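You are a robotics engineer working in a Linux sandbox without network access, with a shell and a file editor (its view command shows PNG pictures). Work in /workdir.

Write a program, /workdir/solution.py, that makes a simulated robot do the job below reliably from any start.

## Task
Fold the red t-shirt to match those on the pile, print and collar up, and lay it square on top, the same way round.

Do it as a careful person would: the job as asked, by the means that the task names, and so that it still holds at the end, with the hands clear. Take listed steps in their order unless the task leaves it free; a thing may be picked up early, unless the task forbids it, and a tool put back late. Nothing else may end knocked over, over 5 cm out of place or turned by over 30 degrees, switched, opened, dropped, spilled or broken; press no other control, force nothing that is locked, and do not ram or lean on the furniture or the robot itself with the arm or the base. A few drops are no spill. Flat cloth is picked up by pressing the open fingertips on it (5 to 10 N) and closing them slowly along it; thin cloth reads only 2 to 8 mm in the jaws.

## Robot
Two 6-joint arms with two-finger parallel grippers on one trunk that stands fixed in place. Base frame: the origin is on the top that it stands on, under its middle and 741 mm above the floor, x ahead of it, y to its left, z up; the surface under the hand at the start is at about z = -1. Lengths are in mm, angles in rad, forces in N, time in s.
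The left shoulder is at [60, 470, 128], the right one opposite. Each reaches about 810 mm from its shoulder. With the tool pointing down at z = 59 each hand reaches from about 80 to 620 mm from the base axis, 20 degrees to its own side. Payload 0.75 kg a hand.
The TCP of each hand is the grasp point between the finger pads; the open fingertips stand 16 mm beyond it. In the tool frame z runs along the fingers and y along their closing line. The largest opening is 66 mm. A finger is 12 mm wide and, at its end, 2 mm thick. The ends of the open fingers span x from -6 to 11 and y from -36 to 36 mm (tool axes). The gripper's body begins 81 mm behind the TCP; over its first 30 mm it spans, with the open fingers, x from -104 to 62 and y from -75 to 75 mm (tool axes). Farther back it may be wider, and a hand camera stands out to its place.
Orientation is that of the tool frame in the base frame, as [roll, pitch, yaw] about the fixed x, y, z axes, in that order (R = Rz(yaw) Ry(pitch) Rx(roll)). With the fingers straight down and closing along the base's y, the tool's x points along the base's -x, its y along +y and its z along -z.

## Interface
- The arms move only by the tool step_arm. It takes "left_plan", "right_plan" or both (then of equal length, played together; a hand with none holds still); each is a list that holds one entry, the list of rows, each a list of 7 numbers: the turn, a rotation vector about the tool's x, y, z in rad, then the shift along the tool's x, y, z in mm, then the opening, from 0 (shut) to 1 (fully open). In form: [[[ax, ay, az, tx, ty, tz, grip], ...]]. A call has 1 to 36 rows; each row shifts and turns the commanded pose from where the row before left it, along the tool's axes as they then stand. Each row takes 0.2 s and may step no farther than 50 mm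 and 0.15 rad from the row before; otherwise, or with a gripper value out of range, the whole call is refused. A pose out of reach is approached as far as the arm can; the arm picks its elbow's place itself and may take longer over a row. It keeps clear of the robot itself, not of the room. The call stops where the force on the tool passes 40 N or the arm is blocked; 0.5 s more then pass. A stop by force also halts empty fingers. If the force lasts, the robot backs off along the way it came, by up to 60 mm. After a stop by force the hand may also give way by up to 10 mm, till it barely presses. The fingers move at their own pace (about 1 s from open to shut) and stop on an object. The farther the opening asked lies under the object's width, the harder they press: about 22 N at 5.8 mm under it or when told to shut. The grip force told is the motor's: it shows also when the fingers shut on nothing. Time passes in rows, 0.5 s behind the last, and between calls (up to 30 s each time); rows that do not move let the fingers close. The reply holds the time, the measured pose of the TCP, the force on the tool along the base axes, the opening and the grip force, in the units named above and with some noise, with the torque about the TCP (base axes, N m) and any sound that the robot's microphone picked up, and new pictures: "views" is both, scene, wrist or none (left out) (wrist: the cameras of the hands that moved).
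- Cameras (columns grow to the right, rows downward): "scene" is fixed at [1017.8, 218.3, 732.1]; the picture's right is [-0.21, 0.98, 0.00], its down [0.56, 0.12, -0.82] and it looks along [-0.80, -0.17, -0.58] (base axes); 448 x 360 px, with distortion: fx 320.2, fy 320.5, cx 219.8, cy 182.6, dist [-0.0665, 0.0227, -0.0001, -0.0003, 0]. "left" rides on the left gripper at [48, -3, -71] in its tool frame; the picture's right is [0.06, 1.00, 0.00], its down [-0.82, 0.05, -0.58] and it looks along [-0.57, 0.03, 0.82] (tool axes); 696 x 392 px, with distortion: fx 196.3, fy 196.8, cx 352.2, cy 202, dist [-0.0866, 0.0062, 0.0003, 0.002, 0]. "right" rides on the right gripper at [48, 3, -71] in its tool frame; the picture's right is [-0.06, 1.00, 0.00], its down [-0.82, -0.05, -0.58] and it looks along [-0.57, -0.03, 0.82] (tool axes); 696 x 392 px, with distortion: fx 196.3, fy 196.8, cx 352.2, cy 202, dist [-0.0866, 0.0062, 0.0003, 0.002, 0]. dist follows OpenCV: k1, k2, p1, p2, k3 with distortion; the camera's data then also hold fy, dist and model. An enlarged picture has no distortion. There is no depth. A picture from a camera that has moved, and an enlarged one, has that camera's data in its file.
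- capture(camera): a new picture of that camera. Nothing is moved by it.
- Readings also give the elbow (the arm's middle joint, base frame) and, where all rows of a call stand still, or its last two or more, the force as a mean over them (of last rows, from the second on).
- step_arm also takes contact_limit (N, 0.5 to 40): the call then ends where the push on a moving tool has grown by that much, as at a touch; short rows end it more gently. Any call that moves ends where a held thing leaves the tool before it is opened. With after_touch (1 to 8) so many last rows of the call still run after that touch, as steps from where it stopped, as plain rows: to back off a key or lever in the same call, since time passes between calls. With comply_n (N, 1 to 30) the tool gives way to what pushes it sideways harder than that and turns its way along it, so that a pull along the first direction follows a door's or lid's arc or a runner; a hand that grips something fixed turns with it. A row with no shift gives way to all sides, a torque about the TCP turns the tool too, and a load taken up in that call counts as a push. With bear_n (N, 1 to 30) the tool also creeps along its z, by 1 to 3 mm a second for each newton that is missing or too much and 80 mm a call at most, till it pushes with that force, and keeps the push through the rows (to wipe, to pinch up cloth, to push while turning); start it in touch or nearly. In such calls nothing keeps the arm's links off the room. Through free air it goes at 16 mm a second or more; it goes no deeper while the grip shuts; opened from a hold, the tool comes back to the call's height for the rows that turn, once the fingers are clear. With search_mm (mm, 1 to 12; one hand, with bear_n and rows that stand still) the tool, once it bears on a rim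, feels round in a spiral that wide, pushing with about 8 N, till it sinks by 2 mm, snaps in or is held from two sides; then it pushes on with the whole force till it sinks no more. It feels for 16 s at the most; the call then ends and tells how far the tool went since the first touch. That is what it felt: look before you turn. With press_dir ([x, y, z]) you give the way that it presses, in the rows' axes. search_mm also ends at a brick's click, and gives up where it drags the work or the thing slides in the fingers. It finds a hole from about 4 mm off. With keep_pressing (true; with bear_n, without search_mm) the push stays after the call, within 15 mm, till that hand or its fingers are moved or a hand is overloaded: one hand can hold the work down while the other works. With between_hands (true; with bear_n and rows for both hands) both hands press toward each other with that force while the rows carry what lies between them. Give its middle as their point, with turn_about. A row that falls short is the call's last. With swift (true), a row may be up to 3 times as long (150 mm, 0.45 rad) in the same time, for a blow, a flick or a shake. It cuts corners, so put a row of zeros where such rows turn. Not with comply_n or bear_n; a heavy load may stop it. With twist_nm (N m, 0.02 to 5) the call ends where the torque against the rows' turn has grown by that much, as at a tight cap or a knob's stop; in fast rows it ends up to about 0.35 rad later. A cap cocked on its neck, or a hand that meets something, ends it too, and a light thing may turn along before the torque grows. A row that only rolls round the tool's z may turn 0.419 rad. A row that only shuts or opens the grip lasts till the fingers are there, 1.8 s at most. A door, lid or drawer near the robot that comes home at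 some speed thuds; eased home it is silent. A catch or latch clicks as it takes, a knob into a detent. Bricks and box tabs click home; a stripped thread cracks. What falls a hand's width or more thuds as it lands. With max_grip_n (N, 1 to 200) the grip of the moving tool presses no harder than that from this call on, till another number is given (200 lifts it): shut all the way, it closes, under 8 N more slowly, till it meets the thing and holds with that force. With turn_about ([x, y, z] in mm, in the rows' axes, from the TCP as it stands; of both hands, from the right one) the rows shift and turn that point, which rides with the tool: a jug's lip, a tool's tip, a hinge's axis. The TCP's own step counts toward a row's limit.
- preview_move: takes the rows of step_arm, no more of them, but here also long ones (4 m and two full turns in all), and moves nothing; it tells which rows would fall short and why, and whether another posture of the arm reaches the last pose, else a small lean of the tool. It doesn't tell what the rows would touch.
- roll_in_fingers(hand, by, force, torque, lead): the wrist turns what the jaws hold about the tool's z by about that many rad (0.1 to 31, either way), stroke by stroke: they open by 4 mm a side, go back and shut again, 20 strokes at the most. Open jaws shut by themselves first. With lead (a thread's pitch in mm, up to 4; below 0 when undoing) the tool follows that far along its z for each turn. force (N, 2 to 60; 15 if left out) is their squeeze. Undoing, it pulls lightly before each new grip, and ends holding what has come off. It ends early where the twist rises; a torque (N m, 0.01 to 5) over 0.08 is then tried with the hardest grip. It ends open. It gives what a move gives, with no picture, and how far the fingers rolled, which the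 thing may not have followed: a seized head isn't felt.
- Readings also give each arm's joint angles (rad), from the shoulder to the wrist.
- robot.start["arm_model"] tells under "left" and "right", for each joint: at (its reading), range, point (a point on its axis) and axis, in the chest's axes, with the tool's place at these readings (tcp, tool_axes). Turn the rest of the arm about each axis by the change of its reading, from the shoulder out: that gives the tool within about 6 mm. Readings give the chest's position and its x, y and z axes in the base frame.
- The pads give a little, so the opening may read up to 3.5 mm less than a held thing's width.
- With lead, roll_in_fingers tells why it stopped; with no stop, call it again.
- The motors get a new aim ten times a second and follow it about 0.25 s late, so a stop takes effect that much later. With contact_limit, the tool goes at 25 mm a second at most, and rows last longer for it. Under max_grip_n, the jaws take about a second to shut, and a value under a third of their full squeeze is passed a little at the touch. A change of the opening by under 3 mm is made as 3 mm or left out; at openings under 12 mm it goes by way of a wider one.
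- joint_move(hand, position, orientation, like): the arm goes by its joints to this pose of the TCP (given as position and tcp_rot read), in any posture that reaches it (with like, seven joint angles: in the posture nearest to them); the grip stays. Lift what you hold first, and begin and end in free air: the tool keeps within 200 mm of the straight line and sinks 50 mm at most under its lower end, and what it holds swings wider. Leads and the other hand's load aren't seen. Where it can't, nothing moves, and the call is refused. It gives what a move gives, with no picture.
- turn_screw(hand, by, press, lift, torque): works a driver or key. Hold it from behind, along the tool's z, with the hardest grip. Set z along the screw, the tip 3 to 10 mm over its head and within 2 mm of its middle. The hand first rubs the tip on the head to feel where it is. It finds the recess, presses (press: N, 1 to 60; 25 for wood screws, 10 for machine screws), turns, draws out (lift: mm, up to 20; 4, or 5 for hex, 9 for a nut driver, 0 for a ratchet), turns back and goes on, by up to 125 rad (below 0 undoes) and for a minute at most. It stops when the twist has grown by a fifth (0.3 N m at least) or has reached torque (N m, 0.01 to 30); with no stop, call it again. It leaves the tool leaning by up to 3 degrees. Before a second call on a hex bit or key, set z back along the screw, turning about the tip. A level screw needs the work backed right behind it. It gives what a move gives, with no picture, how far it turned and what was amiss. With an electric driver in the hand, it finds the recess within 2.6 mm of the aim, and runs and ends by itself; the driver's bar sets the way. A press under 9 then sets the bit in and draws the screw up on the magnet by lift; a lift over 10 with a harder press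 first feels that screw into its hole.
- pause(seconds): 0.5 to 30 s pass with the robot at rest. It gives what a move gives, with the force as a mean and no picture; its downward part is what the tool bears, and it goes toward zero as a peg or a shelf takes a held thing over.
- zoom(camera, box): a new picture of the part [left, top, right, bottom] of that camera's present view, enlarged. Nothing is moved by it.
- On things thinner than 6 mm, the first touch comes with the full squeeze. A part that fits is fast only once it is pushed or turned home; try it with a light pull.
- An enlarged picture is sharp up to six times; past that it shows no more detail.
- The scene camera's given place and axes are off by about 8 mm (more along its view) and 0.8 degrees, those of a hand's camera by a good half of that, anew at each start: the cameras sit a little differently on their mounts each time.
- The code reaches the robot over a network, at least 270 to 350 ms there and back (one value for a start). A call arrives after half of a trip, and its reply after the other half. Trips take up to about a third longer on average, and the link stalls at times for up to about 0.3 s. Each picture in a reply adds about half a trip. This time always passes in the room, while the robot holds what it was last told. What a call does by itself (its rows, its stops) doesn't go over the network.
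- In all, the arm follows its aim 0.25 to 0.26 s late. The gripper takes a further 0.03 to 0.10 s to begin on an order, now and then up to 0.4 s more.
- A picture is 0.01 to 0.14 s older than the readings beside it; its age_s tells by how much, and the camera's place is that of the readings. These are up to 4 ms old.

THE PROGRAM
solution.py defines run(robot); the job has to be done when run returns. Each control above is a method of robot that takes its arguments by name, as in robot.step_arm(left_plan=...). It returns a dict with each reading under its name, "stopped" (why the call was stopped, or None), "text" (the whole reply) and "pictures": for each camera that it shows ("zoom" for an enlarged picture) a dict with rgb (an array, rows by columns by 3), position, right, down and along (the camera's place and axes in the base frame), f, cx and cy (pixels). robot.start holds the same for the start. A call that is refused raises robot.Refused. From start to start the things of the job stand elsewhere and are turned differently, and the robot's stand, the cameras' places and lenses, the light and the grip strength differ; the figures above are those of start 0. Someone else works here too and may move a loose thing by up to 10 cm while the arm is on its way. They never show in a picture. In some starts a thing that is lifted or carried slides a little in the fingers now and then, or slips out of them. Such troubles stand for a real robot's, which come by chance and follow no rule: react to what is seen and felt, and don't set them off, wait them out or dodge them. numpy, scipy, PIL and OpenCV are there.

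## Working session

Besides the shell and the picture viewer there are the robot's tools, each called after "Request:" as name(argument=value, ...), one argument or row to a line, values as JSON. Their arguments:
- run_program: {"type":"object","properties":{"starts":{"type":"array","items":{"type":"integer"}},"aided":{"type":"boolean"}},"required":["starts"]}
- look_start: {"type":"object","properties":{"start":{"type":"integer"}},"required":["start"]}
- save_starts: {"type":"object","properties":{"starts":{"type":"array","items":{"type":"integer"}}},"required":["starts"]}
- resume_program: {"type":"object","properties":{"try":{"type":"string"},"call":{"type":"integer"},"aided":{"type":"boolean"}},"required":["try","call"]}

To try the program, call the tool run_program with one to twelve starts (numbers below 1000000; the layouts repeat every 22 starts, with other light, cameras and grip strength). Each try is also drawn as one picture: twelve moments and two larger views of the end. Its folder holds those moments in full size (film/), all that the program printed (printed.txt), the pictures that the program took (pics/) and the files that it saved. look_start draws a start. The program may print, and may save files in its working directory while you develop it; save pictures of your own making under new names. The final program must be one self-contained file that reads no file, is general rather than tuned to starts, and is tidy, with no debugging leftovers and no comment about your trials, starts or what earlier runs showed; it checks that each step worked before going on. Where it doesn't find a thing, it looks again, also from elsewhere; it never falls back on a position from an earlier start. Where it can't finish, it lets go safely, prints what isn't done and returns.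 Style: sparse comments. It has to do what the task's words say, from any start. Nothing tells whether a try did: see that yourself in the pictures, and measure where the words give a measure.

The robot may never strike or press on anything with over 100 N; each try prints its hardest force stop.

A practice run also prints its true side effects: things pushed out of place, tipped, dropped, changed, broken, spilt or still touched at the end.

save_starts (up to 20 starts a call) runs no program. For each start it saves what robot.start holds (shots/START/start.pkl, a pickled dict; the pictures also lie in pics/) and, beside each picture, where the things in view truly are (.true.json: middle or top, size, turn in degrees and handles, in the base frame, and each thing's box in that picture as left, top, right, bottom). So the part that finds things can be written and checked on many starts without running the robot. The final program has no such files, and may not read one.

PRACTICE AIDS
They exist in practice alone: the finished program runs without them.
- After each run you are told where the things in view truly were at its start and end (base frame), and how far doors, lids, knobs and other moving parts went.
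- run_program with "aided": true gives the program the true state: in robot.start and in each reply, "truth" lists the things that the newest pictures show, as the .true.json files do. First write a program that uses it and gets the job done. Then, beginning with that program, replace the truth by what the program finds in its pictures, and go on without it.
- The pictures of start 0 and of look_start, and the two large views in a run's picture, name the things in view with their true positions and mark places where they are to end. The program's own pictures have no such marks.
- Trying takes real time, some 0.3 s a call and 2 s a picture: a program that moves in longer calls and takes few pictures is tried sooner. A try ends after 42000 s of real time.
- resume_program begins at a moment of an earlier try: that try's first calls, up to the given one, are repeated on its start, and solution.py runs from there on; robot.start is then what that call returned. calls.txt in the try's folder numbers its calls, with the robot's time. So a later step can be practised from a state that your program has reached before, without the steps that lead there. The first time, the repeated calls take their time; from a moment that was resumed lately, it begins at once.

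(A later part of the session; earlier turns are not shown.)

```bash
cd /workdir && cat src/c_work.py
```

```text
# ---------------------------------------------------------------- looking and handling

# Poses of the left hand as x, y, z, yaw and lean; the right hand mirrors them.
SURVEY = [(250, 440, 270, 0, 0), (250, 300, 280, -0.7, 0), (350, 200, 400, 0, 0.6), (330, 150, 190, 0, 0),
          (330, 150, 190, 1.6, 0), (330, 400, 190, 1.6, 0), (250, 300, 280, 1.05, 0), (490, 320, 190, 0, 0)]
OVERVIEW = [(420, 280, 280, 0, 0), (210, 280, 290, 0, 0), (300, 200, 410, 2.1, 0.6)]
HOVER, BITE = 125.0, 29.0


class TipGrip:
    """The fingers close across a tip. They lean away from the heap, narrow side to it, and so take nothing else."""

    tilt, leeway, follow = 0.0, 0.8, np.zeros(3)

    def __init__(self, tip, turn):
        self.point, self.outward, self.turn = tip[0] - 17 * tip[1], tip[1], turn
        self.ways = [heading(angle_of(self.outward) + np.pi / 2)]

    def stance(self, way, skew):
        """Where the middle of the jaws comes down, and their opening."""
        return self.point, 0.72

    def dislike(self, yaw, lean):
        return 2 * abs(lean - 0.3) if heading(yaw) @ self.outward < 0 else 1.2 + 2 * abs(lean + 0.5)


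class EdgeGrip:
    """One finger comes down on the point, a bite inside an edge, and the other, a little lower, beside the edge.

    They close along one of the ways, give or take leeway; afterwards the hand turns by turn.
    """

    tilt, turn, follow = 0.06, 0.0, np.zeros(3)

    def __init__(self, point, *ways, bite=BITE, leeway=0.55):
        self.point, self.ways, self.bite, self.leeway = point, ways, bite, leeway

    def stance(self, way, skew):
        span = (self.bite + 12) / np.cos(skew)
        return self.point + span / 2 * heading(angle_of(way) + skew), span / JAWS

    @staticmethod
    def dislike(yaw, lean):
        return 2 * abs(lean)


class LayerGrip(EdgeGrip):
    """The hand follows as it closes, so the inner finger stays put while the outer one scoops up every layer."""

    tilt = 0.2

    def __init__(self, point, way, bite):
        super().__init__(point, way, bite=bite, leeway=0.3)
        self.follow = np.array([*-VAR['follow'] * way, -3])


class Bench:
    """The arms, and what they know of the table, the pile and the shirt."""

    def __init__(self, robot):
        self.robot, self.arms = robot, Arms(robot)
        self.errors, self.level = np.zeros(30), -4.0
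        self.fixed = STAND_BALLS
        self.pile = self.mask = self.laid = None
        self.stacked, self.moved = False, None
        self.yaws, self.released = {}, []
        self.trim = dict.fromkeys(HANDS, 0.0)

    def pictures(self):
        return [View(c, self.arms.reply).correct(self.errors) for c in self.arms.reply["pictures"]]

    def tour(self, poses, hands=HANDS):
        views = []
        for x, y, z, yaw, lean in poses:
            points = {h: [x, y * SIDE[h], z] for h in hands}
            self.arms.travel({h: reaching(h, p, yaw * SIDE[h], 1, lean * heading(bearing(h, p))) for h, p in points.items()},
                             views="both" if (x, y, z, yaw, lean) == poses[-1] else "wrist")
            views += self.pictures()
            if (x, y, z, yaw, lean) == OVERVIEW[1]:
                self.arms.resync()
        return views

    def survey(self):
        views = self.tour(SURVEY + OVERVIEW)
        self.errors, self.level = calibrate(views)
        self.arms.set_offsets({"left": self.errors[:6], "right": self.errors[12:18]})
        self.table = find_table(views, self.level)
        if is_walled(views, self.table, self.level):
            self.fixed = np.r_[STAND_BALLS, [[*self.table.place([0, self.table.length / 2 + 10 + 1e5]), 0, 1e5]]]
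            dbg("walled")  #D
        dbg_keep("calibration", (self.errors, self.level, vars(self.table)))  #D
        latest = cloth_map(views[-7:], self.level + 6)[0]
        dbg("stale views", [i for i, v in enumerate(views) if is_missing(v, depth_in(latest) > 10, self.level)])  #D
        self.interpret([v for v in views[:-7] if not is_missing(v, depth_in(latest) > 10, self.level)] + views[-7:])
        self.home = Box(self.pile.centre, self.pile.angle)
        self.feel_table()

    def feel_table(self):
        """Sets the fingertips gently on a bare spot, to learn at what height each hand reads the table."""
        spots = {}
        for h in HANDS:
            ring = SHOULDER[h][:2] + np.concatenate([r * heading(np.linspace(-1.5, 1.5, 41)).T for r in (290, 350, 410)])
            room = np.min([self.room(ring), -sample(depth_in(self.mask), ring), 190 - abs(ring[:, 1] * SIDE[h] - 330) / 1.5], axis=0)
            spots[h] = np.array([*ring[room.argmax()], self.level, 0, 0, 0, 0.6])
        self.arms.travel(self.over(spots, HOVER))
        self.arms.run([{h: shifted(s, (0, 0, 14)) for h, s in spots.items()} | {"step": 25},
                       {h: shifted(s, (0, 0, -12)) for h, s in spots.items()} | {"step": 1.5}], contact_limit=25)
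        felt = {h: np.clip(self.arms.measured(h)[2], self.level - 9, self.level + 3) for h in HANDS}
        dbg("felt", {h: round(z - self.level, 1) for h, z in felt.items()})  #D
        self.floor = np.mean(list(felt.values()))
        self.arms.move(self.over(spots, HOVER))

    def look(self, closely_at=None):
        views = self.tour(OVERVIEW)
        if closely_at is not None:
            x, y = closely_at
            views += self.tour([(max(x + dx, 260), max(abs(y) + dy, 60), 200, 0, 0) for dx, dy in ((-40, -90), (90, 0), (-40, 90))],
                               HANDS[:1] if y > 0 else HANDS[1:])
        self.interpret(views)

    def interpret(self, views):
        self.views = views
        self.cloth, self.ink = cloth_map(views, self.level + 6)
        tops = [folded_top(views, blob, self.level, *((self.pile.height, self.pile.angle) if self.pile else ()))
                for blob in blobs(self.cloth, 30000) if area(blob) < 90000]
        tops = [t for t in tops if t and t.height > self.level + 25 and area(t.mask ^ (t.distance(GRID) < 0)) < 0.2 * area(t.mask)
                and (self.pile is None or np.linalg.norm(t.centre - self.pile.centre) < 170)]
        if tops and self.stacked != 'unchecked':
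            pile = top = tops[0]
            if self.stacked:
                pile = Box(top.place(self.under_top.centre), top.angle + self.under_top.angle, self.pile.width, self.pile.length)
                pile.height, pile.mask, pile.print = top.height, top.mask, top.print
            if self.moved == "pile":
                self.home = Box(self.home.centre + pile.centre - self.pile.centre, self.home.angle + pile.angle - self.pile.angle)
            self.set_pile(pile)
        if self.pile is None:
            raise Setback("no pile in view")
        rest = blobs(morph(self.cloth & (self.pile.distance(GRID) > 12), cv2.MORPH_OPEN, 8), 12000)
        self.mask = rest[0] if rest else np.zeros_like(self.cloth)
        dbg("look", _n[0], "area", area(self.mask), "pile", self.pile.centre.round(), np.degrees(self.pile.angle).round(), round(self.pile.width), round(self.pile.length), round(self.pile.height - self.level), self.pile.own(self.pile.print).round())  #D
        dbg_map("look", views, self.level + 6, [self.mask], [self.pile, self.table], [t[0] for t in tips(self.mask)] if rest else [])  #D
        if not rest and not self.stacked:
            raise Setback("no shirt in view")

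    def set_pile(self, pile):
        self.pile = pile
        steps = np.linspace(-0.45, 0.45, 6)
        spots = pile.place(np.array(list(itertools.product(steps * pile.width, steps * pile.length))))
        self.arms.obstacles = np.r_[self.fixed, [[*p, pile.height - 36, 28] for p in spots]]

    def table_room(self, points):
        """How far points lie from the table's edge and the robot."""
        return np.min([-self.table.distance(points), np.linalg.norm(points, axis=-1) - 60,
                       *(Box(SHOULDER[h][:2], 0, 216, 210).distance(points) for h in HANDS)], axis=0)

    def room(self, points):
        return np.minimum(self.table_room(points), self.pile.distance(points) - 20)

    def pinches(self, hand, grip):
        """States that set both fingertips down at a grip, as (cost, state, the arm's balls)."""
        ahead = bearing(hand, grip.point)
        for (rank, way), turn, lean in itertools.product(enumerate(grip.ways), np.radians(np.arange(0, 360, 15)),
                                                         np.linspace(-0.8, 0.8, 17)):
            skew = wrap(2 * turn) / 2
            if abs(skew) > grip.leeway:
                continue
            yaw = ahead + wrap(angle_of(way) + np.pi / 2 + turn - ahead)
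            middle, opening = grip.stance(way, skew)
            state = np.array([*middle, self.floor, yaw, *lean * heading(yaw) - grip.tilt * heading(angle_of(way) + skew), opening])
            balls = None if inverse(hand, shifted(state, (0, 0, 22)), 1) is None else arm_balls(hand, state, self.arms.obstacles)
            if balls is not None:
                outward = SIDE[hand] * (yaw + grip.turn)
                twist = max(abs(outward + 0.9) - 2.6, 0) + 0.05 * abs(outward - 1.2)
                yield 0.8 * rank + 0.6 * abs(skew) / grip.leeway + grip.dislike(yaw, lean) + twist, state, balls

    def apart(self, wished, least=0.0):
        """States at the wished points that are in reach, with the wrists leaning apart as far as they need to."""
        middle = np.mean([s[:2] for s in wished.values()], axis=0)
        for kept, spread in [*itertools.product((1, 0.5, 0), least + np.arange(0, 0.7, 0.07)), (1, 0)]:
            states = {h: reaching(h, s[:3], s[3], s[6], kept * s[4:6] + spread * unit(middle - s[:2])) for h, s in wished.items()}
            if self.arms.fits(states, 22):
                break
        return states

    def holding(self, points, yaws, lean=(0, 0), spread=0.0, **pace):
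        """A stop for shut hands, with heights above the table."""
        return self.apart({h: np.array([*p[:2], min(p[2] + self.floor, 235 + 1.3 * reach(h, p)), yaws[h], *lean, 0])
                           for h, p in points.items()}, spread) | pace

    def plan(self, grips, *legs, dearest=5.0):
        """The cheapest pinch from which the hands can follow the stops that the legs give for their yaws, or None."""
        options = [(sum(o[0] for o in choice), {h: o[1] for h, o in zip(grips, choice)})
                   for choice in itertools.product(*(list(self.pinches(h, g)) for h, g in grips.items()))
                   if len(choice) < 2 or gap(choice[0][2], choice[1][2]) > 18]
        idle, tried = {h: self.aside(h) for h in HANDS if h not in grips}, []
        why = []  #D
        for cost, states in sorted(options, key=lambda o: o[0]):
            yaws = {h: s[3] + grips[h].turn for h, s in states.items()}
            if cost > dearest or len(tried) > 40 or tried.count(yaws) > 1:
                continue
            tried.append(yaws)
            try:
                stops = [self.over(states, 25)] + [stop for leg in legs for stop in leg(yaws)]
                if self.arms.is_free([self.over(states, HOVER)], idle | states) and self.arms.is_free(stops, idle | states):
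                    dbg("plan", round(cost, 2), len(why), why[:1], {h: s.round(2).tolist() for h, s in states.items()})  #D
                    return states
                why.append(dbg_why(self.arms, stops, idle | states))  #D
            except Setback as e:  #D
                why.append(str(e))  #D
            except Setback:
                pass
        dbg("no plan", (len(options), [(h, g.point.round().tolist(), len(list(self.pinches(h, g)))) for h, g in grips.items()]), *[f"\n   {np.round(list(y.values()), 1)} {w}" for y, w in zip(tried, why)][::12])  #D
        return None

    @staticmethod
    def aside(hand):
        return reaching(hand, [260, 480 * SIDE[hand], 290], 0, 1)

    def over(self, states, height, opening=None):
        return self.apart({h: shifted(s, (0, 0, height), opening) for h, s in states.items()})

    def check_unmoved(self, views):
        """Neither the shirt nor the pile may be missing where they were last seen, unless that was just looked into."""
        before, self.moved = self.moved, None
        for name, mask, height in (("pile", self.pile.mask, self.pile.height - 6), ("shirt", self.mask, self.level + 6)):
            if name != before and any(is_missing(v, mask, height) for v in views):
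                self.moved = name
                raise Setback(f"the {name} has been moved")

    def pinch(self, states, grips):
        arms = self.arms
        arms.travel({h: self.aside(h) for h in HANDS} | self.over(states, HOVER), views="wrist")
        dbg_map("hover", self.pictures(), self.level + 6, [self.mask], [s[:2] + np.outer([-1, 1], 33 * s[6] * heading(s[3] + np.pi / 2)) for s in states.values()])  #D
        self.check_unmoved(self.pictures())
        above = {h: shifted(s, (0, 0, np.sin(grips[h].tilt) * s[6] * JAWS / 2 + 14)) for h, s in states.items()}
        arms.move(self.over(states, 45), above | {"step": 16})
        down = {}
        for h, s in above.items():
            # The arm is softer the farther it reaches, so there the aim lies deeper.
            lag = arms.state[h] - arms.measured(h)
            depth = (np.interp(reach(h, s), [180, 270, 400, 500, 600, 800], [-1.5, 1.7, 3.8, 5.9, 8.5, 15])
                     - 4 * min(abs(s[4:6] @ heading(s[3])), 0.35) - np.clip(lag[2], -4, 1))
            down[h] = shifted(s, (*0.7 * lag[:2].clip(-8, 8), -14 - depth))
        self.yaws = {h: s[3] + grips[h].turn for h, s in states.items()}
        rows = 6 if any(g.follow.any() for g in grips.values()) else 1
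        for first in (True, False, False):
            pressed = {h: shifted(s, (0, 0, self.trim[h])) for h, s in down.items()}
            shut = {h: shifted(s, grips[h].follow, 0) for h, s in pressed.items()}
            why = arms.run([pressed | {"rows": 6}] * first + [shut | {"rows": rows}] + [{"rows": 4}] * (rows > 1 or not first)
                           + [self.over(shut, 30)])
            if why is None or "force" not in why:
                break
            for h in down:
                self.trim[h] += 1.5 * (f"{h} hand" in why)
        for h in down:
            if arms.width(h) < 0.6:
                self.trim[h] = max(self.trim[h] - 1, -2)
        self.check_held(why)

    def check_held(self, why):
        for h in self.yaws:
            if self.arms.width(h) < 0.6:
                raise Setback(f"the {h} hand holds no cloth")
        if why:
            raise Setback(f"a move ended early: {why}")

    def carry(self, *stops, **options):
        options["views"] = "both"  #D
        self.check_held(self.arms.run(stops, **options))

    def let_go(self, onward=(0, 0), outward=0):
        """Opens the fingers, brushes the edge between them flat, and draws them out along their length."""
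        states, self.yaws = {h: self.arms.state[h] for h in self.yaws}, {}
        self.released = [s[:2] for s in states.values()]
        middle, stops = np.mean(self.released, axis=0), []
        for shift, pace in ((lambda s: (0, 0, 15 * abs(tool_axes(s)[2, 1])), {}), (lambda s: 0, {"rows": 2}),
                            (lambda s: (*onward + outward * unit(s[:2] - middle), VAR['rise']), {"step": 16}),
                            (lambda s: -40 * tool_axes(s)[:, 2], {"step": 20}), (lambda s: (0, 0, HOVER - 40), {})):
            states = self.apart({h: drawn_in(h, shifted(s, shift(s), 0.45)) for h, s in states.items()})
            stops.append(states | pace)
        self.arms.move(*stops)

    def put_down(self):
        """After a setback: lowers what is still held onto the free middle of the table, and lets go."""
        states = {h: self.arms.state[h] for h in self.yaws}
        held = [s for h, s in states.items() if self.arms.width(h) > 0.6 and s[2] > self.floor + 45]
        if held:
            shift = [300, -80 * np.sign(self.pile.centre[1])] - np.mean(held, axis=0)[:2]
            middle = np.mean(list(states.values()), axis=0)[:2]
            goals = {h: drawn_in(h, shifted(s, (*shift + 0.15 * (middle - s[:2]), 0)), 700) for h, s in states.items()}
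            for h, s in goals.items():
                s[0] = max(s[0], 220)
            self.arms.run([self.holding({h: (*s[:2], max(share * (s[2] - self.floor), 30)) for h, s in goals.items()},
                                        {h: s[3] for h, s in states.items()}, step=30) for share in (0.8, 0)])
        if states:
            self.let_go()
```

```bash
cd /workdir && cat src/d_job.py
```

```text
# ---------------------------------------------------------------- the steps of the job

BODY_WIDTH, BODY_LENGTH = 335.0, 465.0
SLEEVE, SHOULDER_TIP, SHOULDER_SLOPE, PRINT_UP = 85.0, 397.0, 0.64, 314.0
COLLAR_LINE = np.r_[np.linspace([0, BODY_LENGTH - 10], [-200, BODY_LENGTH - 10], 5), [[-260, 410], [-330, 370]]]
RIM = np.array([p for p in itertools.product(np.linspace(-0.5, 0.5, 5), repeat=2) if 0.5 in np.abs(p)])
GYRATION = 90.0
VAR = {'taut': 24, 'collar_bite': 36, 'jut': 58, 'flop': 45, 'bite': 38, 'follow': 15, 'tab': 75, 'drag': 15, 'pitch': 0.5, 'back': 10, 'shoulder_way': 0.3, 'rise': 8, 'pull': 60, 'roll': 100, 'wide': 8, 'collar_wide': 4}


def partly(yaws, grips, share):
    """The hands' yaws when they have made only a share of their turns."""
    return {h: yaws[h] - (1 - share) * grip.turn for h, grip in grips.items()}


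def cramped(hand, points):
    """By how much points lie too near the trunk, or too far behind it, for a hand."""
    behind = np.where(points[..., 1] * SIDE[hand] > 60, 90, 120) - points[..., 0]
    return np.maximum(np.maximum(160 - np.linalg.norm(points, axis=-1), behind), 0)


class Job(Bench):
    @property
    def hands(self):
        """The hand on the pile's side, and the other one."""
        return HANDS if self.pile.centre[1] > 0 else HANDS[::-1]

    @property
    def strip_width(self):
        return self.pile.width - 3

    @property
    def flap(self):
        """How much of each side is folded in; a soft crease takes up a little more."""
        return (BODY_WIDTH - self.strip_width) / 2 - 4

    @property
    def print_area(self):
        return area((self.ink > 0.4) & self.mask)

    def take(self, grips, *legs, **limits):
        """Pinches the cloth, unless the arms could not carry it along the legs."""
        states = self.plan(grips, *legs, **limits)
        if states:
            self.pinch(states, grips)
        return bool(states)

    def handle(self, grips, *legs, onward=(0, 0), outward=0, **limits):
        if not self.take(grips, *legs, **limits):
            return False
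        for leg in legs:
            self.carry(*leg(self.yaws))
        self.let_go(onward, outward)
        return True

    def tip_pairs(self):
        """Pairs of tips for the left and right hand. Sleeves and hem corners lie far apart and away from the print."""
        ink = sum(cloth_map(self.views, self.level + z)[1] for z in (10, 25, 40)) * morph(self.mask, cv2.MORPH_DILATE, 10)
        near_print = cv2.GaussianBlur(ink, (0, 0), 45 / CELL)
        near_print /= near_print.max() + 1e-3

        def merit(pair):
            left, right = pair
            apart = left[0] - right[0]
            again = all(any(np.linalg.norm(tip[0] - p) < 80 for p in self.released) for tip in pair)
            return (np.linalg.norm(apart) + 20 * unit(apart)[1] - 300 * (left[2] + right[2]) - 400 * again
                    - 200 * sample(near_print, [left[0], right[0]]).sum())

        pairs = [p for p in itertools.permutations(tips(self.mask), 2) if unit(p[0][0] - p[1][0])[1] > -0.3]
        dbg("pairs", [(round(merit(p)), p[0][0].round().tolist(), p[1][0].round().tolist()) for p in sorted(pairs, key=merit, reverse=True)[:3]])  #D
        return [dict(zip(HANDS, p)) for p in sorted(pairs, key=merit, reverse=True)]

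    def find_place(self, angles, handed, resting, border, reaches):
        """The frame that keeps resting points on the table, a border off the pile and (hand, point, least, most) in reach."""
        origins = GRID[::3, ::3].reshape(-1, 2)
        origins = origins[(origins[:, 0] > 60) & (abs(origins[:, 1]) < 480)]
        options = []
        for angle in angles:
            frame = Flank([0, 0], angle, handed)
            cost = 3 * np.maximum(15 - self.table_room(origins[:, None] + frame.place(resting)).min(axis=1), 0)
            if len(border):
                cost += np.maximum(45 - self.pile.distance(origins[:, None] + frame.place(border)).min(axis=1), 0) ** 2 / 100
            for hand, point, least, most in reaches:
                points = origins + frame.place(point)
                distance = reach(hand, points)
                cost += ((distance - distance.clip(least, most)) ** 2 + cramped(hand, points) ** 2) / 40
                cost += 0.03 * abs(distance - distance.clip(least + 60, most - 80))
            options.append(Flank(origins[cost.argmin()], angle, handed))
            options[-1].cost = cost.min() + 15 * abs(angle - np.mean(angles))
        return min(options, key=lambda frame: frame.cost)

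    def lane(self, length, span, farthest, border, grips):
        """A place to lay the shirt out, away from the robot, so that the hands get at the next (hand, point) grips."""
        inner, outer = self.hands
        reaches = [(h, [way * span / 2, up], least, most) for h, way in ((inner, 1), (outer, -1))
                   for up, least, most in ((-20, 190, 680), (length - BITE, 230, farthest))]
        resting = [[-60, 0], [60, 0], [-150, length - 5], [150, length - 5]]
        return self.find_place(-SIDE[inner] * np.radians(np.arange(-5, 56, 5)), SIDE[inner], resting,
                               [*border, [0, 0], [0, length / 2]], reaches + [(h, p, 245, 660) for h, p in grips])

    def across(self, lane, up, z, span, yaws, tilt=0.0):
        """A stop with the hands across a lane. Tilt lowers the one on the pile's side."""
        return self.holding({h: (*lane.place([half * np.cos(tilt), up]), z - half * np.sin(tilt))
                             for h, half in zip(self.hands, (span / 2, -span / 2))}, yaws, spread=0.65 * abs(tilt))

    def shake_out(self, pair):
        """Lifts the shirt by two tips, holds one above the other so that it unrolls, and lays it down."""
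        lane = self.lane(320, 435, 725, np.linspace([175, -40], [240, 310], 5), zip(self.hands, ([150, 0], [-150, 0])))
        aloft = Flank([320, -210 * lane.handed], 0, lane.handed)
        grips = {h: TipGrip(tip, wrap(lane.angle + SIDE[h] * np.pi / 2 - angle_of(tip[1]))) for h, tip in pair.items()}
        span = min(np.linalg.norm(grips["left"].point - grips["right"].point), 420)

        def lift(yaws):
            return [self.across(aloft, 0, 200, span, yaws), self.across(aloft, 0, 320, max(span, 290), yaws, 0.5)]

        def stretch(yaws):
            return [self.across(aloft, 0, 320, 425, yaws, 0.5) | {"step": 5}]

        def lay(yaws, wide=435):
            return [self.across(aloft, 0, 380, wide - 15, yaws, 1.0)] + [self.across(lane, up, z, wide, yaws) for up, z in (
                (100, 450), (-20, 400), (-20, 330), (300, 50), (315, 30), (290, 12))]

        dbg("shake_out", lane.corner, np.degrees(lane.angle).round(), round(lane.cost))  #D
        if not self.take(grips, lift, stretch, lay, dearest=2):
            return False
        self.carry(*lift(self.yaws))
        taut = self.arms.run(stretch(self.yaws), contact_limit=25)
        self.check_held(None)
        reached = np.linalg.norm((self.arms.measured("left") - self.arms.measured("right"))[:3])
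        self.carry(*(lay(self.yaws, reached - 10) if taut else lay(self.yaws)))
        self.let_go()
        return True

    def spread_out(self, flank):
        """Hangs the shirt up by its hem, so that the shoulders fall open, and lays it out, pleated where room is short."""
        inner, outer = self.hands
        span = min(flank.width, BODY_WIDTH + 5) - 2 * BITE
        lanes = {length: self.lane(length, span, 660, [[170, 25], [210, 140], [160, 240], [160, length]],
                                   [(inner, [105, 25]), (outer, [120, length - 15])])
                 for length in (330, 360, 390, BODY_LENGTH)}
        length, lane = min(lanes.items(), key=lambda item: item[1].cost - 0.25 * item[0])
        corners = sorted((edge_near(self.mask, flank.place([out, 0])) for out in (-BITE, BITE - flank.width)),
                         key=lambda p: p @ heading(lane.angle - np.pi / 2))
        grips = {h: EdgeGrip(p + BITE * flank.up, -flank.up, unit(p - q)) for h, p, q in zip(HANDS, corners, corners[::-1])}
        grips["left"].turn = grips["right"].turn = turn = wrap(lane.angle + np.pi / 2 - angle_of(corners[0] - corners[1]))
        hang, pleat = BODY_LENGTH - BITE + 14, (BODY_LENGTH - length) / 2

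        def lift(yaws):
            start = np.mean(corners, axis=0) + 100 * flank.up
            return [self.across(Flank(start + share * (lane.corner - start), lane.angle - (1 - share) * turn, lane.handed),
                                0, z, span, partly(yaws, grips, share)) for share, z in ((0, 250), (0.3, 440), (0.7, 490), (1, 480))]

        def lay(yaws):
            ahead = length - 100
            return [self.across(lane, up, z, span, yaws) | {"step": step} for up, z, step in (
                (-35, hang + 14, 12), (30, hang - 25, 14), (90, hang - 85, 25), (ahead, hang - ahead, 46),
                (ahead - pleat, hang - ahead - pleat, 46), (length - BITE, 15, 46))]

        dbg("spread_out", lane.corner, np.degrees(lane.angle).round(), length, round(lane.cost), round(span))  #D
        if self.handle(grips, lift, lay, onward=40 * lane.up):
            self.laid = lane.angle + np.pi
        return self.laid is not None

    def draw_in(self, pair):
        """Draws the shirt by one of two tips, so that they come to lie side by side between the arms."""
        spots = GRID[::4, ::4].reshape(-1, 2)
        crowded = 5 * np.maximum(50 - self.room(spots), 0)
        half = np.linalg.norm(pair["left"][0] - pair["right"][0]) / 2
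        ahead = 310 + 0.5 * (310 - np.mean([tip[0][0] for tip in pair.values()]))
        goals = {h: spots[np.argmin(np.linalg.norm(spots - [ahead, half * SIDE[h] - 70 * SIDE[self.hands[0]]], axis=1) + crowded)]
                 for h in HANDS}
        middle = GRID[self.mask].mean(axis=0)
        for end in sorted(HANDS, key=lambda h: -np.linalg.norm(goals[h] - middle)):
            tip, goal = pair[end], goals[end]
            hand = min(HANDS, key=lambda h: abs(reach(h, tip[0]) - 380))
            grip = TipGrip(tip, np.clip(wrap(angle_of(goal - middle) - angle_of(tip[1])), -1, 1))
            dbg("draw_in", tip[0], goal)  #D
            if np.linalg.norm(goal - tip[0]) > 70 and self.handle(
                    {hand: grip}, lambda yaws: [self.holding({hand: (*goal, z)}, yaws, step=35) for z in (35, 10)]):
                return True
        return False

    def folding_place(self):
        """Where the near crease should lie for folding: collar toward the pile, all later grips within reach."""
        sleeve_hand, hem_hand = self.hands
        side, seam = SIDE[sleeve_hand], self.flap - BODY_WIDTH
        resting = [[0, 0], [0, BODY_LENGTH - 25], [seam + 15, 15], [seam - SLEEVE + 35, 340]]
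        reaches = [(hem_hand, [0, 0], 190, 600), (sleeve_hand, [0, BODY_LENGTH - 50], 245, 600),
                   (hem_hand, [seam + 15, BITE], 245, 600), (sleeve_hand, [seam - SLEEVE + 25, 335], 0, 660),
                   (hem_hand, [15 - self.strip_width, BODY_LENGTH - 25], 0, 570), (sleeve_hand, [-15, 280], 0, 600)]
        return self.find_place(side * np.radians(np.arange(86, 111, 4)), side, resting, COLLAR_LINE, reaches)

    def turn_over(self, flank):
        """Hangs the shirt up by a line along one side, and lays it toward the robot with its other face up.

        What lies beyond that line falls to the upper side, so a shirt that lay print up gets its first fold this way.
        """
        sleeve_hand, hem_hand = self.hands
        goal, upper, inset = self.folding_place(), flank, BITE
        if self.print_area > 1500:
            chest, inset = print_frame(self.ink, self.mask, flank.angle), self.flap
            upper = Flank(chest.place([-flank.handed * BODY_WIDTH / 2, -PRINT_UP]), chest.angle, flank.handed)
        out, up = upper.own(GRID[self.mask]).T
        top, usual = up[abs(out + inset) < 3].max(initial=0), SHOULDER_TIP + SHOULDER_SLOPE * inset
        grips = {hem_hand: EdgeGrip(edge_near(self.mask, flank.place([-inset, 0])) + BITE * flank.up, -flank.up),
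                 sleeve_hand: EdgeGrip(upper.place([-inset, top - BITE - 3]), upper.way(heading(np.pi / 2 - VAR['shoulder_way'])), bite=BITE + 2)}
        held = {hem_hand: BITE - 10, sleeve_hand: np.clip(top, usual - 15, usual + 3) - BITE - 13 + VAR['taut']}
        start, mean = np.mean([g.point for g in grips.values()], axis=0) - 100 * flank.out, np.mean(list(held.values()))
        angle = angle_of(grips[sleeve_hand].point - grips[hem_hand].point)
        grips["left"].turn = grips["right"].turn = turn = wrap(goal.angle - angle)
        body = BODY_WIDTH - inset
        drop = body + SLEEVE

        def lift(yaws):
            stops = []
            for share, z in ((0, 180), (0.25, drop - 60), (0.5, drop + 25), (0.75, drop + 35), (1, drop + 35)):
                frame = Flank(start + share * (goal.place([-200, mean]) - start), angle + share * turn, goal.handed)
                stops.append(self.holding({h: (*frame.place([0, (u - mean) * min(0.94 + share / 8, 1)]), z) for h, u in held.items()},
                                          partly(yaws, grips, share)))
            return stops

        def lay(yaws):
            return [self.holding({h: (*goal.place([-away, u]), z) for h, u in held.items()}, yaws, step=step)
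                    for away, z, step in ((drop + pull, drop + 35, 30), (drop + pull, drop + 12, 8), (body + pull, body, 22),
                                          (85, 80, 35), (0, 16, 25))]

        for pull in (VAR['pull'], 20, -20) if inset > BITE else (-20, -60):
            dbg("turn_over", inset, goal.corner, np.degrees(goal.angle).round(), round(goal.cost), pull, round(top))  #D
            if self.handle(grips, lift, lay, outward=25):
                self.laid = goal.angle
                return True
        return False

    def arc(self, flank, held, creases, yaws):
        """Stops that swing held points of a flank over a crease that runs along it."""
        stops = []
        for angle in np.radians([50, 90, 130, 160, 180]):
            points = {h: (*flank.place([creases[h] + (p[0] - creases[h]) * np.cos(angle), p[1]]),
                          18 + 0.7 * (p[0] - creases[h]) * np.sin(angle)) for h, p in held.items()}
            stops.append(self.holding(points, yaws, 0.16 * angle * flank.out, step=30))
        return stops

    def fold_side(self, flank):
        """Folds the second side in by its hem corner and cuff, so that the shirt is as wide as the pile."""
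        sleeve_hand, hem_hand = self.hands
        out, up = flank.own(GRID[self.mask]).T
        cuff = flank.place([out.max() - 38, up[abs(out - out.max() + 25) < 5].mean()])
        grips = {hem_hand: EdgeGrip(edge_near(self.mask, flank.place([0, BITE])) - BITE * flank.out, flank.out, -flank.up),
                 sleeve_hand: EdgeGrip(cuff, flank.out, bite=34)}
        held = {h: flank.own(grip.point) for h, grip in grips.items()}
        rungs = np.arange(30, flank.length - 50, 10)
        slope, far = theilslopes([out[abs(up - r) < 5].min() for r in rungs], rungs, method="joint")[:2]
        creases = {h: far + slope * p[1] + self.strip_width for h, p in held.items()}
        held[sleeve_hand][1] += 6
        dbg("fold_side", held, creases)  #D
        return self.handle(grips, lambda yaws: self.arc(flank, held, creases, yaws), onward=-38 * flank.out)

    def sides_at(self, box, up):
        """Where the shirt's two sides lie across a box."""
        own = box.own(GRID[self.mask])
        return np.percentile(own[abs(own[:, 1] - up) < 8, 0], [0.5, 99.5])

    def fold_in_half(self, strip, hands):
        """Lifts the shoulders, which draws the hem within reach, and lays them on it."""
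        own = strip.own(GRID[self.mask])
        collar, hem = np.percentile(own[:, 1], 99.8), -strip.length / 2
        near_first = sorted(self.sides_at(strip, collar - 65) + [17, -17], key=lambda a: a * strip.across[0])
        corners = {h: np.array([a, own[abs(own[:, 0] - a) < 4, 1].max()]) for h, a in zip(hands, near_first)}
        grips = {h: EdgeGrip(strip.place(p - [0, VAR['collar_bite']]), strip.up, bite=VAR['collar_bite'], leeway=0.3) for h, p in corners.items()}
        jut = VAR['jut']
        fold_edge = np.linspace([-strip.width / 2, (hem + collar - jut) / 2], [strip.width / 2, (hem + collar - jut) / 2], 7)
        draw = next(d for d in range(0, 355, 5) if self.pile.distance(strip.place(fold_edge + [0, d])).min() < 32
                    or max(reach(h, strip.place([p[0], hem + d])) for h, p in corners.items()) < 585 or d == 350
                    or max(reach(h, strip.place(p + [0, d - 170])) for h, p in corners.items()) > 750 and d > 150)
        wide = 1 + VAR['collar_wide'] / 85

        def at(neck, z, yaws, aside, lean):
            """A stop for the neck's place along the strip, were it to lie level."""
            return self.holding({h: (*strip.place([wide * p[0] + aside, neck + collar - p[1] + VAR['collar_bite']]), z) for h, p in corners.items()},
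                                yaws, lean * strip.up, step=30)

        def lift(yaws):
            return [self.holding({h: (*strip.place(p + [0, up - VAR['collar_bite']]), z) for h, p in corners.items()}, yaws, step=32)
                    for up, z in ((0, 100), (draw - 125, 225))]

        def lay(yaws, end=hem + draw, aside=0):
            return [at(end - jut + back, z, yaws, aside * (1 - back / 290), lean)
                    for back, z, lean in ((265, VAR['roll'] + 10, 0), (110, VAR['roll'], 0.1), (25, 60, 0.2), (0, 27, 0.3))]

        dbg("fold_in_half", strip.centre.round(), round(strip.width), round(strip.length), collar, corners, draw, jut)  #D
        if not self.take(grips, lift, lay):
            return False
        self.carry(*lift(self.yaws), views="both")
        across, up = strip.own(GRID[cloth_map(self.pictures(), self.level + 8)[0]]).T
        near_hem, end, aside = (abs(across) < strip.width / 2 + 35) & (abs(up - hem - draw) < 90), hem + draw, 0
        if area(near_hem) > 3000:
            end = np.percentile(up[near_hem], 4)
            sides = np.percentile(across[near_hem & (up < end + 50)], [2, 98])
            aside = sides.mean() - wide * np.mean(near_first) if abs(np.ptp(sides) - strip.width) < 30 else 0
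        dbg("hem end", hem + draw, end, aside)  #D
        dbg_map("drawn", self.pictures(), self.level + 8, [cloth_map(self.pictures(), self.level + 8)[0]], [strip.place([[-120, end], [120, end]])])  #D
        self.carry(*lay(self.yaws, end, aside))
        self.let_go(-VAR['flop'] * strip.up)
        return True

    def stack(self, packet):
        """Lifts the folded shirt by both sides of its open end, and lays it on the pile fold first."""
        pile, bite = self.pile, VAR['bite']
        up = np.percentile(packet.own(GRID[self.mask])[:, 1], 99.5) - VAR['tab']
        sides = dict(zip(HANDS, sorted(self.sides_at(packet, up), key=lambda a: -a * pile.across[1])))
        grips = {h: LayerGrip(packet.place([a - np.sign(a) * bite, up]), np.sign(a) * packet.across, bite) for h, a in sides.items()}
        grips["left"].turn = grips["right"].turn = turn = wrap(pile.angle - packet.angle)
        half = self.strip_width / 2 - (bite - 12) / 2 - VAR['follow'] + VAR['wide']
        top, end = pile.height - self.level + 5, pile.length / 2 + 8 - VAR['tab']
        hang = end + pile.length / 2 + 8
        first = end - hang - VAR['drag']

        def over(frame, up, z, yaws, pitch=0.0, step=30):
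            return self.holding({h: (*frame.place([np.sign(a) * half, up]), z) for h, a in sides.items()},
                                yaws, pitch * frame.up, LayerGrip.tilt, step=step)

        def lift(yaws):
            start = packet.place([0, up - 0.5 * hang])
            return [over(Box(start + share * (pile.place([0, first]) - start), packet.angle + share * turn), 0,
                         top + hang + 30, partly(yaws, grips, share)) for share in np.linspace(0, 1, 5)]

        def touch(yaws):
            return [over(pile, up, top + z, yaws, pitch) for up, z, pitch in (
                (first, hang + 5, 0), (end - 75, 100, VAR['pitch']), (end - 22, 58, VAR['pitch']))]

        def lay(yaws):
            return [over(pile, end - 20 - VAR['back'], top + 22, yaws, VAR['pitch'], 15), over(pile, end, top + 14, yaws, 0, 15)]

        dbg("stack", packet.centre, packet.angle, packet.width, packet.length, turn, sides)  #D
        return self.handle(grips, lift, touch, lay, outward=28)

    def awkwardness(self, pile):
        """By how much a pile misses the zone in which both hands can lay a shirt on it."""
        misses = []
        for h in HANDS:
            across = SIDE[h] * np.sign(pile.across[1]) * (pile.width / 2 - 30)
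            spots = pile.place([[across, -pile.length / 2 - 25], [across, pile.length / 2 - 50]])
            misses += [reach(h, spots) - reach(h, spots).clip([230, 190], [735, 680]), cramped(h, spots)]
        return np.linalg.norm(misses)

    def intrusion(self, pile):
        """How far a pile reaches into the middle of the table, which is needed for folding."""
        return max(160 - (pile.place(RIM * [pile.width, pile.length])[:, 1] * SIDE[self.hands[0]]).min(), 0)

    def slides(self):
        """Arcs along which a push on one side moves the pile, as (effort, its poses, that side, the push's slant)."""
        pile = self.pile
        for face, slant, distance, turn in itertools.product(range(4), np.linspace(-0.3, 0.3, 5), range(15, 340, 15),
                                                             np.linspace(-0.9, 0.9, 19)):
            way = pile.angle + (face - 1) * np.pi / 2 + slant
            if GYRATION ** 2 * abs(turn) / distance + 110 * abs(slant) < (78, 62)[face % 2]:
                yield 0.1 * distance + 15 * abs(turn) + 20 * abs(slant), [
                    Box(pile.centre + distance * k * np.sinc(turn * k / 2 / np.pi) * heading(way + turn * k / 2),
                        pile.angle + turn * k, pile.width, pile.length) for k in np.linspace(0, 1, 5)]

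    def pushing(self, poses):
        """Stops at which the open fingertips of one hand push a box through its poses, or None."""
        first, way = poses[0], poses[2].own(poses[3].centre) - poses[2].own(poses[1].centre)
        inward = heading(np.round(angle_of(way) / np.pi * 2) * np.pi / 2)
        beside = GYRATION ** 2 * (poses[3].angle - poses[1].angle) * np.array([way[1], -way[0]]) / (way @ way)
        place = beside - way * (abs(inward) @ [first.width, first.length] / 2 + 5 + beside @ inward) / (way @ inward)
        steps = [(first, 55, 90), (first, 45, 10), *((p, 0, 10) for p in poses), (poses[-1], 20, 14), (poses[-1], 30, 90)]
        for lean, hand in itertools.product((0.5 if self.stacked else 0.35, 0.3, 0.2, 0.6, 0.1), self.hands):
            ahead = bearing(hand, poses[2].place(place))
            yaw = ahead + wrap(angle_of(poses[2].place(inward) - poses[2].centre) + np.pi - ahead)
            states = [np.array([*p.place(place - back * inward), self.floor + z, yaw + p.angle - poses[2].angle,
                                *lean * (p.place(inward) - p.centre), 1]) for p, back, z in steps]
            if all(inverse(hand, s, 1) is not None for s in states[1:-1]):
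                states = [reaching(hand, s[:3], s[3], 1, s[4:6]) for s in states]
                if all(arm_balls(hand, s, self.fixed) is not None for s in states):
                    return [{hand: s} for s in states]
        return None

    def shove(self, cost, both_ways=True):
        """Slides the pile to where cost is least, and from where it can be slid back. Returns False if no push helps."""
        keep_off = depth_in(self.mask)

        def crowding(poses):
            points = np.concatenate([p.place(RIM * [p.width, p.length]) for p in poses])
            return max(25 - self.table_room(points).min(), 0) + max(35 + sample(keep_off, points).max(), 0)

        present = cost(self.pile)
        options = [(cost(poses[-1]) + effort + 3 * crowding(poses[2:]), poses)
                   for effort, poses in self.slides() if cost(poses[-1]) < present - 18]
        for _, poses in sorted(options, key=lambda o: o[0])[:300]:
            stops = self.pushing(poses)
            if stops and sample(keep_off, [s[:2] for stop in stops for s in stop.values()]).max() < -45 and (
                    not both_ways or self.pushing(poses[::-1])):
                dbg("shove", stops[2], round(present), round(cost(poses[-1])), poses[-1].centre.round(), np.degrees(poses[-1].angle).round())  #D
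                self.arms.travel({h: self.aside(h) for h in HANDS} | stops[0], views="both")
                self.check_unmoved(self.pictures())
                self.arms.move(*(stop | {"step": 22} for stop in stops[1:]))
                self.set_pile(lost := self.pile.carried_to(poses[-1]))
                self.look(poses[-1].centre)
                if self.pile is lost:
                    raise Setback("the pile is not where it was pushed")
                return True
        return False

    def shove_until(self, cost, enough, **options):
        for _ in range(4):
            if cost(self.pile) < enough or not self.shove(cost, **options):
                break

    def clear_folding_place(self):
        if self.intrusion(self.pile) > 45:
            self.shove(lambda pile: self.intrusion(pile) + 0.6 * self.awkwardness(pile))

    def misplacement(self, pile):
        return np.hypot(np.linalg.norm(pile.centre - self.home.centre), 90 * wrap(pile.angle - self.home.angle))

    def inspect(self):
        """Checks how the shirt lies on the pile, and from then on takes the two as one."""
        self.look(self.pile.centre)
        pile = self.pile
        top = folded_top(self.views, self.cloth & (pile.distance(GRID) < 80), self.level, angle=pile.angle)
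        dbg_map("end", self.views, pile.height + 20, [], [pile])  #D
        if top is None:
            raise Setback("the shirt does not lie on the pile")
        dbg("TOP", pile.own(top.centre).round(), round(top.width), round(top.length), np.degrees(wrap(top.angle - pile.angle)).round(), top.height - self.level, (pile.own(top.print) - pile.own(pile.print)).round(), pile.distance(outline(top.mask)).max().round())  #D
        if abs(wrap(top.angle - pile.angle)) > 0.3:
            raise Setback("the shirt lies askew")
        self.under_top = Box(top.own(pile.centre), wrap(pile.angle - top.angle), pile.width, pile.length)
        self.pile.height, self.pile.mask = top.height, top.mask
        self.set_pile(pile)
        self.stacked = True

    def next_step(self):
        """Does what the shirt's present shape calls for, and returns its name."""
        self.clear_folding_place()
        side, ink = SIDE[self.hands[0]], self.print_area
        box = fit_box(self.mask, side * np.pi / 2)
        dbg("box", box.centre.round(), np.degrees(box.angle).round(), round(box.width), round(box.length), round(area(self.mask) / box.width / box.length, 2), "ink", ink)  #D
        if abs(box.width - self.pile.width) < 50 and abs(area(self.mask) / (box.width * box.length) - 1) < 0.1:
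            if ink > 2500 and abs(box.length - self.pile.length) < 45:
                self.shove_until(self.awkwardness, 30)
                if self.stack(fit_box(self.mask, box.angle + np.pi)):
                    self.stacked = "unchecked"
                    return "stack"
            if ink < 600 and abs(box.length - BODY_LENGTH) < 45 and box.width < 245 and any(
                    self.fold_in_half(box, hands) for hands in (self.hands, self.hands[::-1])):
                return "half"
        found, self.laid = flanks(self.mask, self.laid), None
        dbg("flanks", [(f.corner.round().tolist(), round(np.degrees(f.angle)), f.handed, round(f.doubt), round(f.width), round(f.length), int(f.open)) for f in found])  #D
        for flank in found:
            if ink < 600 and flank.length > BODY_LENGTH - 30 and flank.width < BODY_WIDTH - 40 and flank.neat and self.fold_side(flank):
                return "side"
        for flank in found:
            if flank.open and flank.handed == -side and self.turn_over(flank):
                return "turn"
        for flank in found:
            if self.spread_out(flank):
                return "spread"
        for pair in self.tip_pairs()[:4]:
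            if self.shake_out(pair):
                return "shake"
            if self.draw_in(pair):
                return "draw"
        raise Setback("the shirt is out of reach")
```

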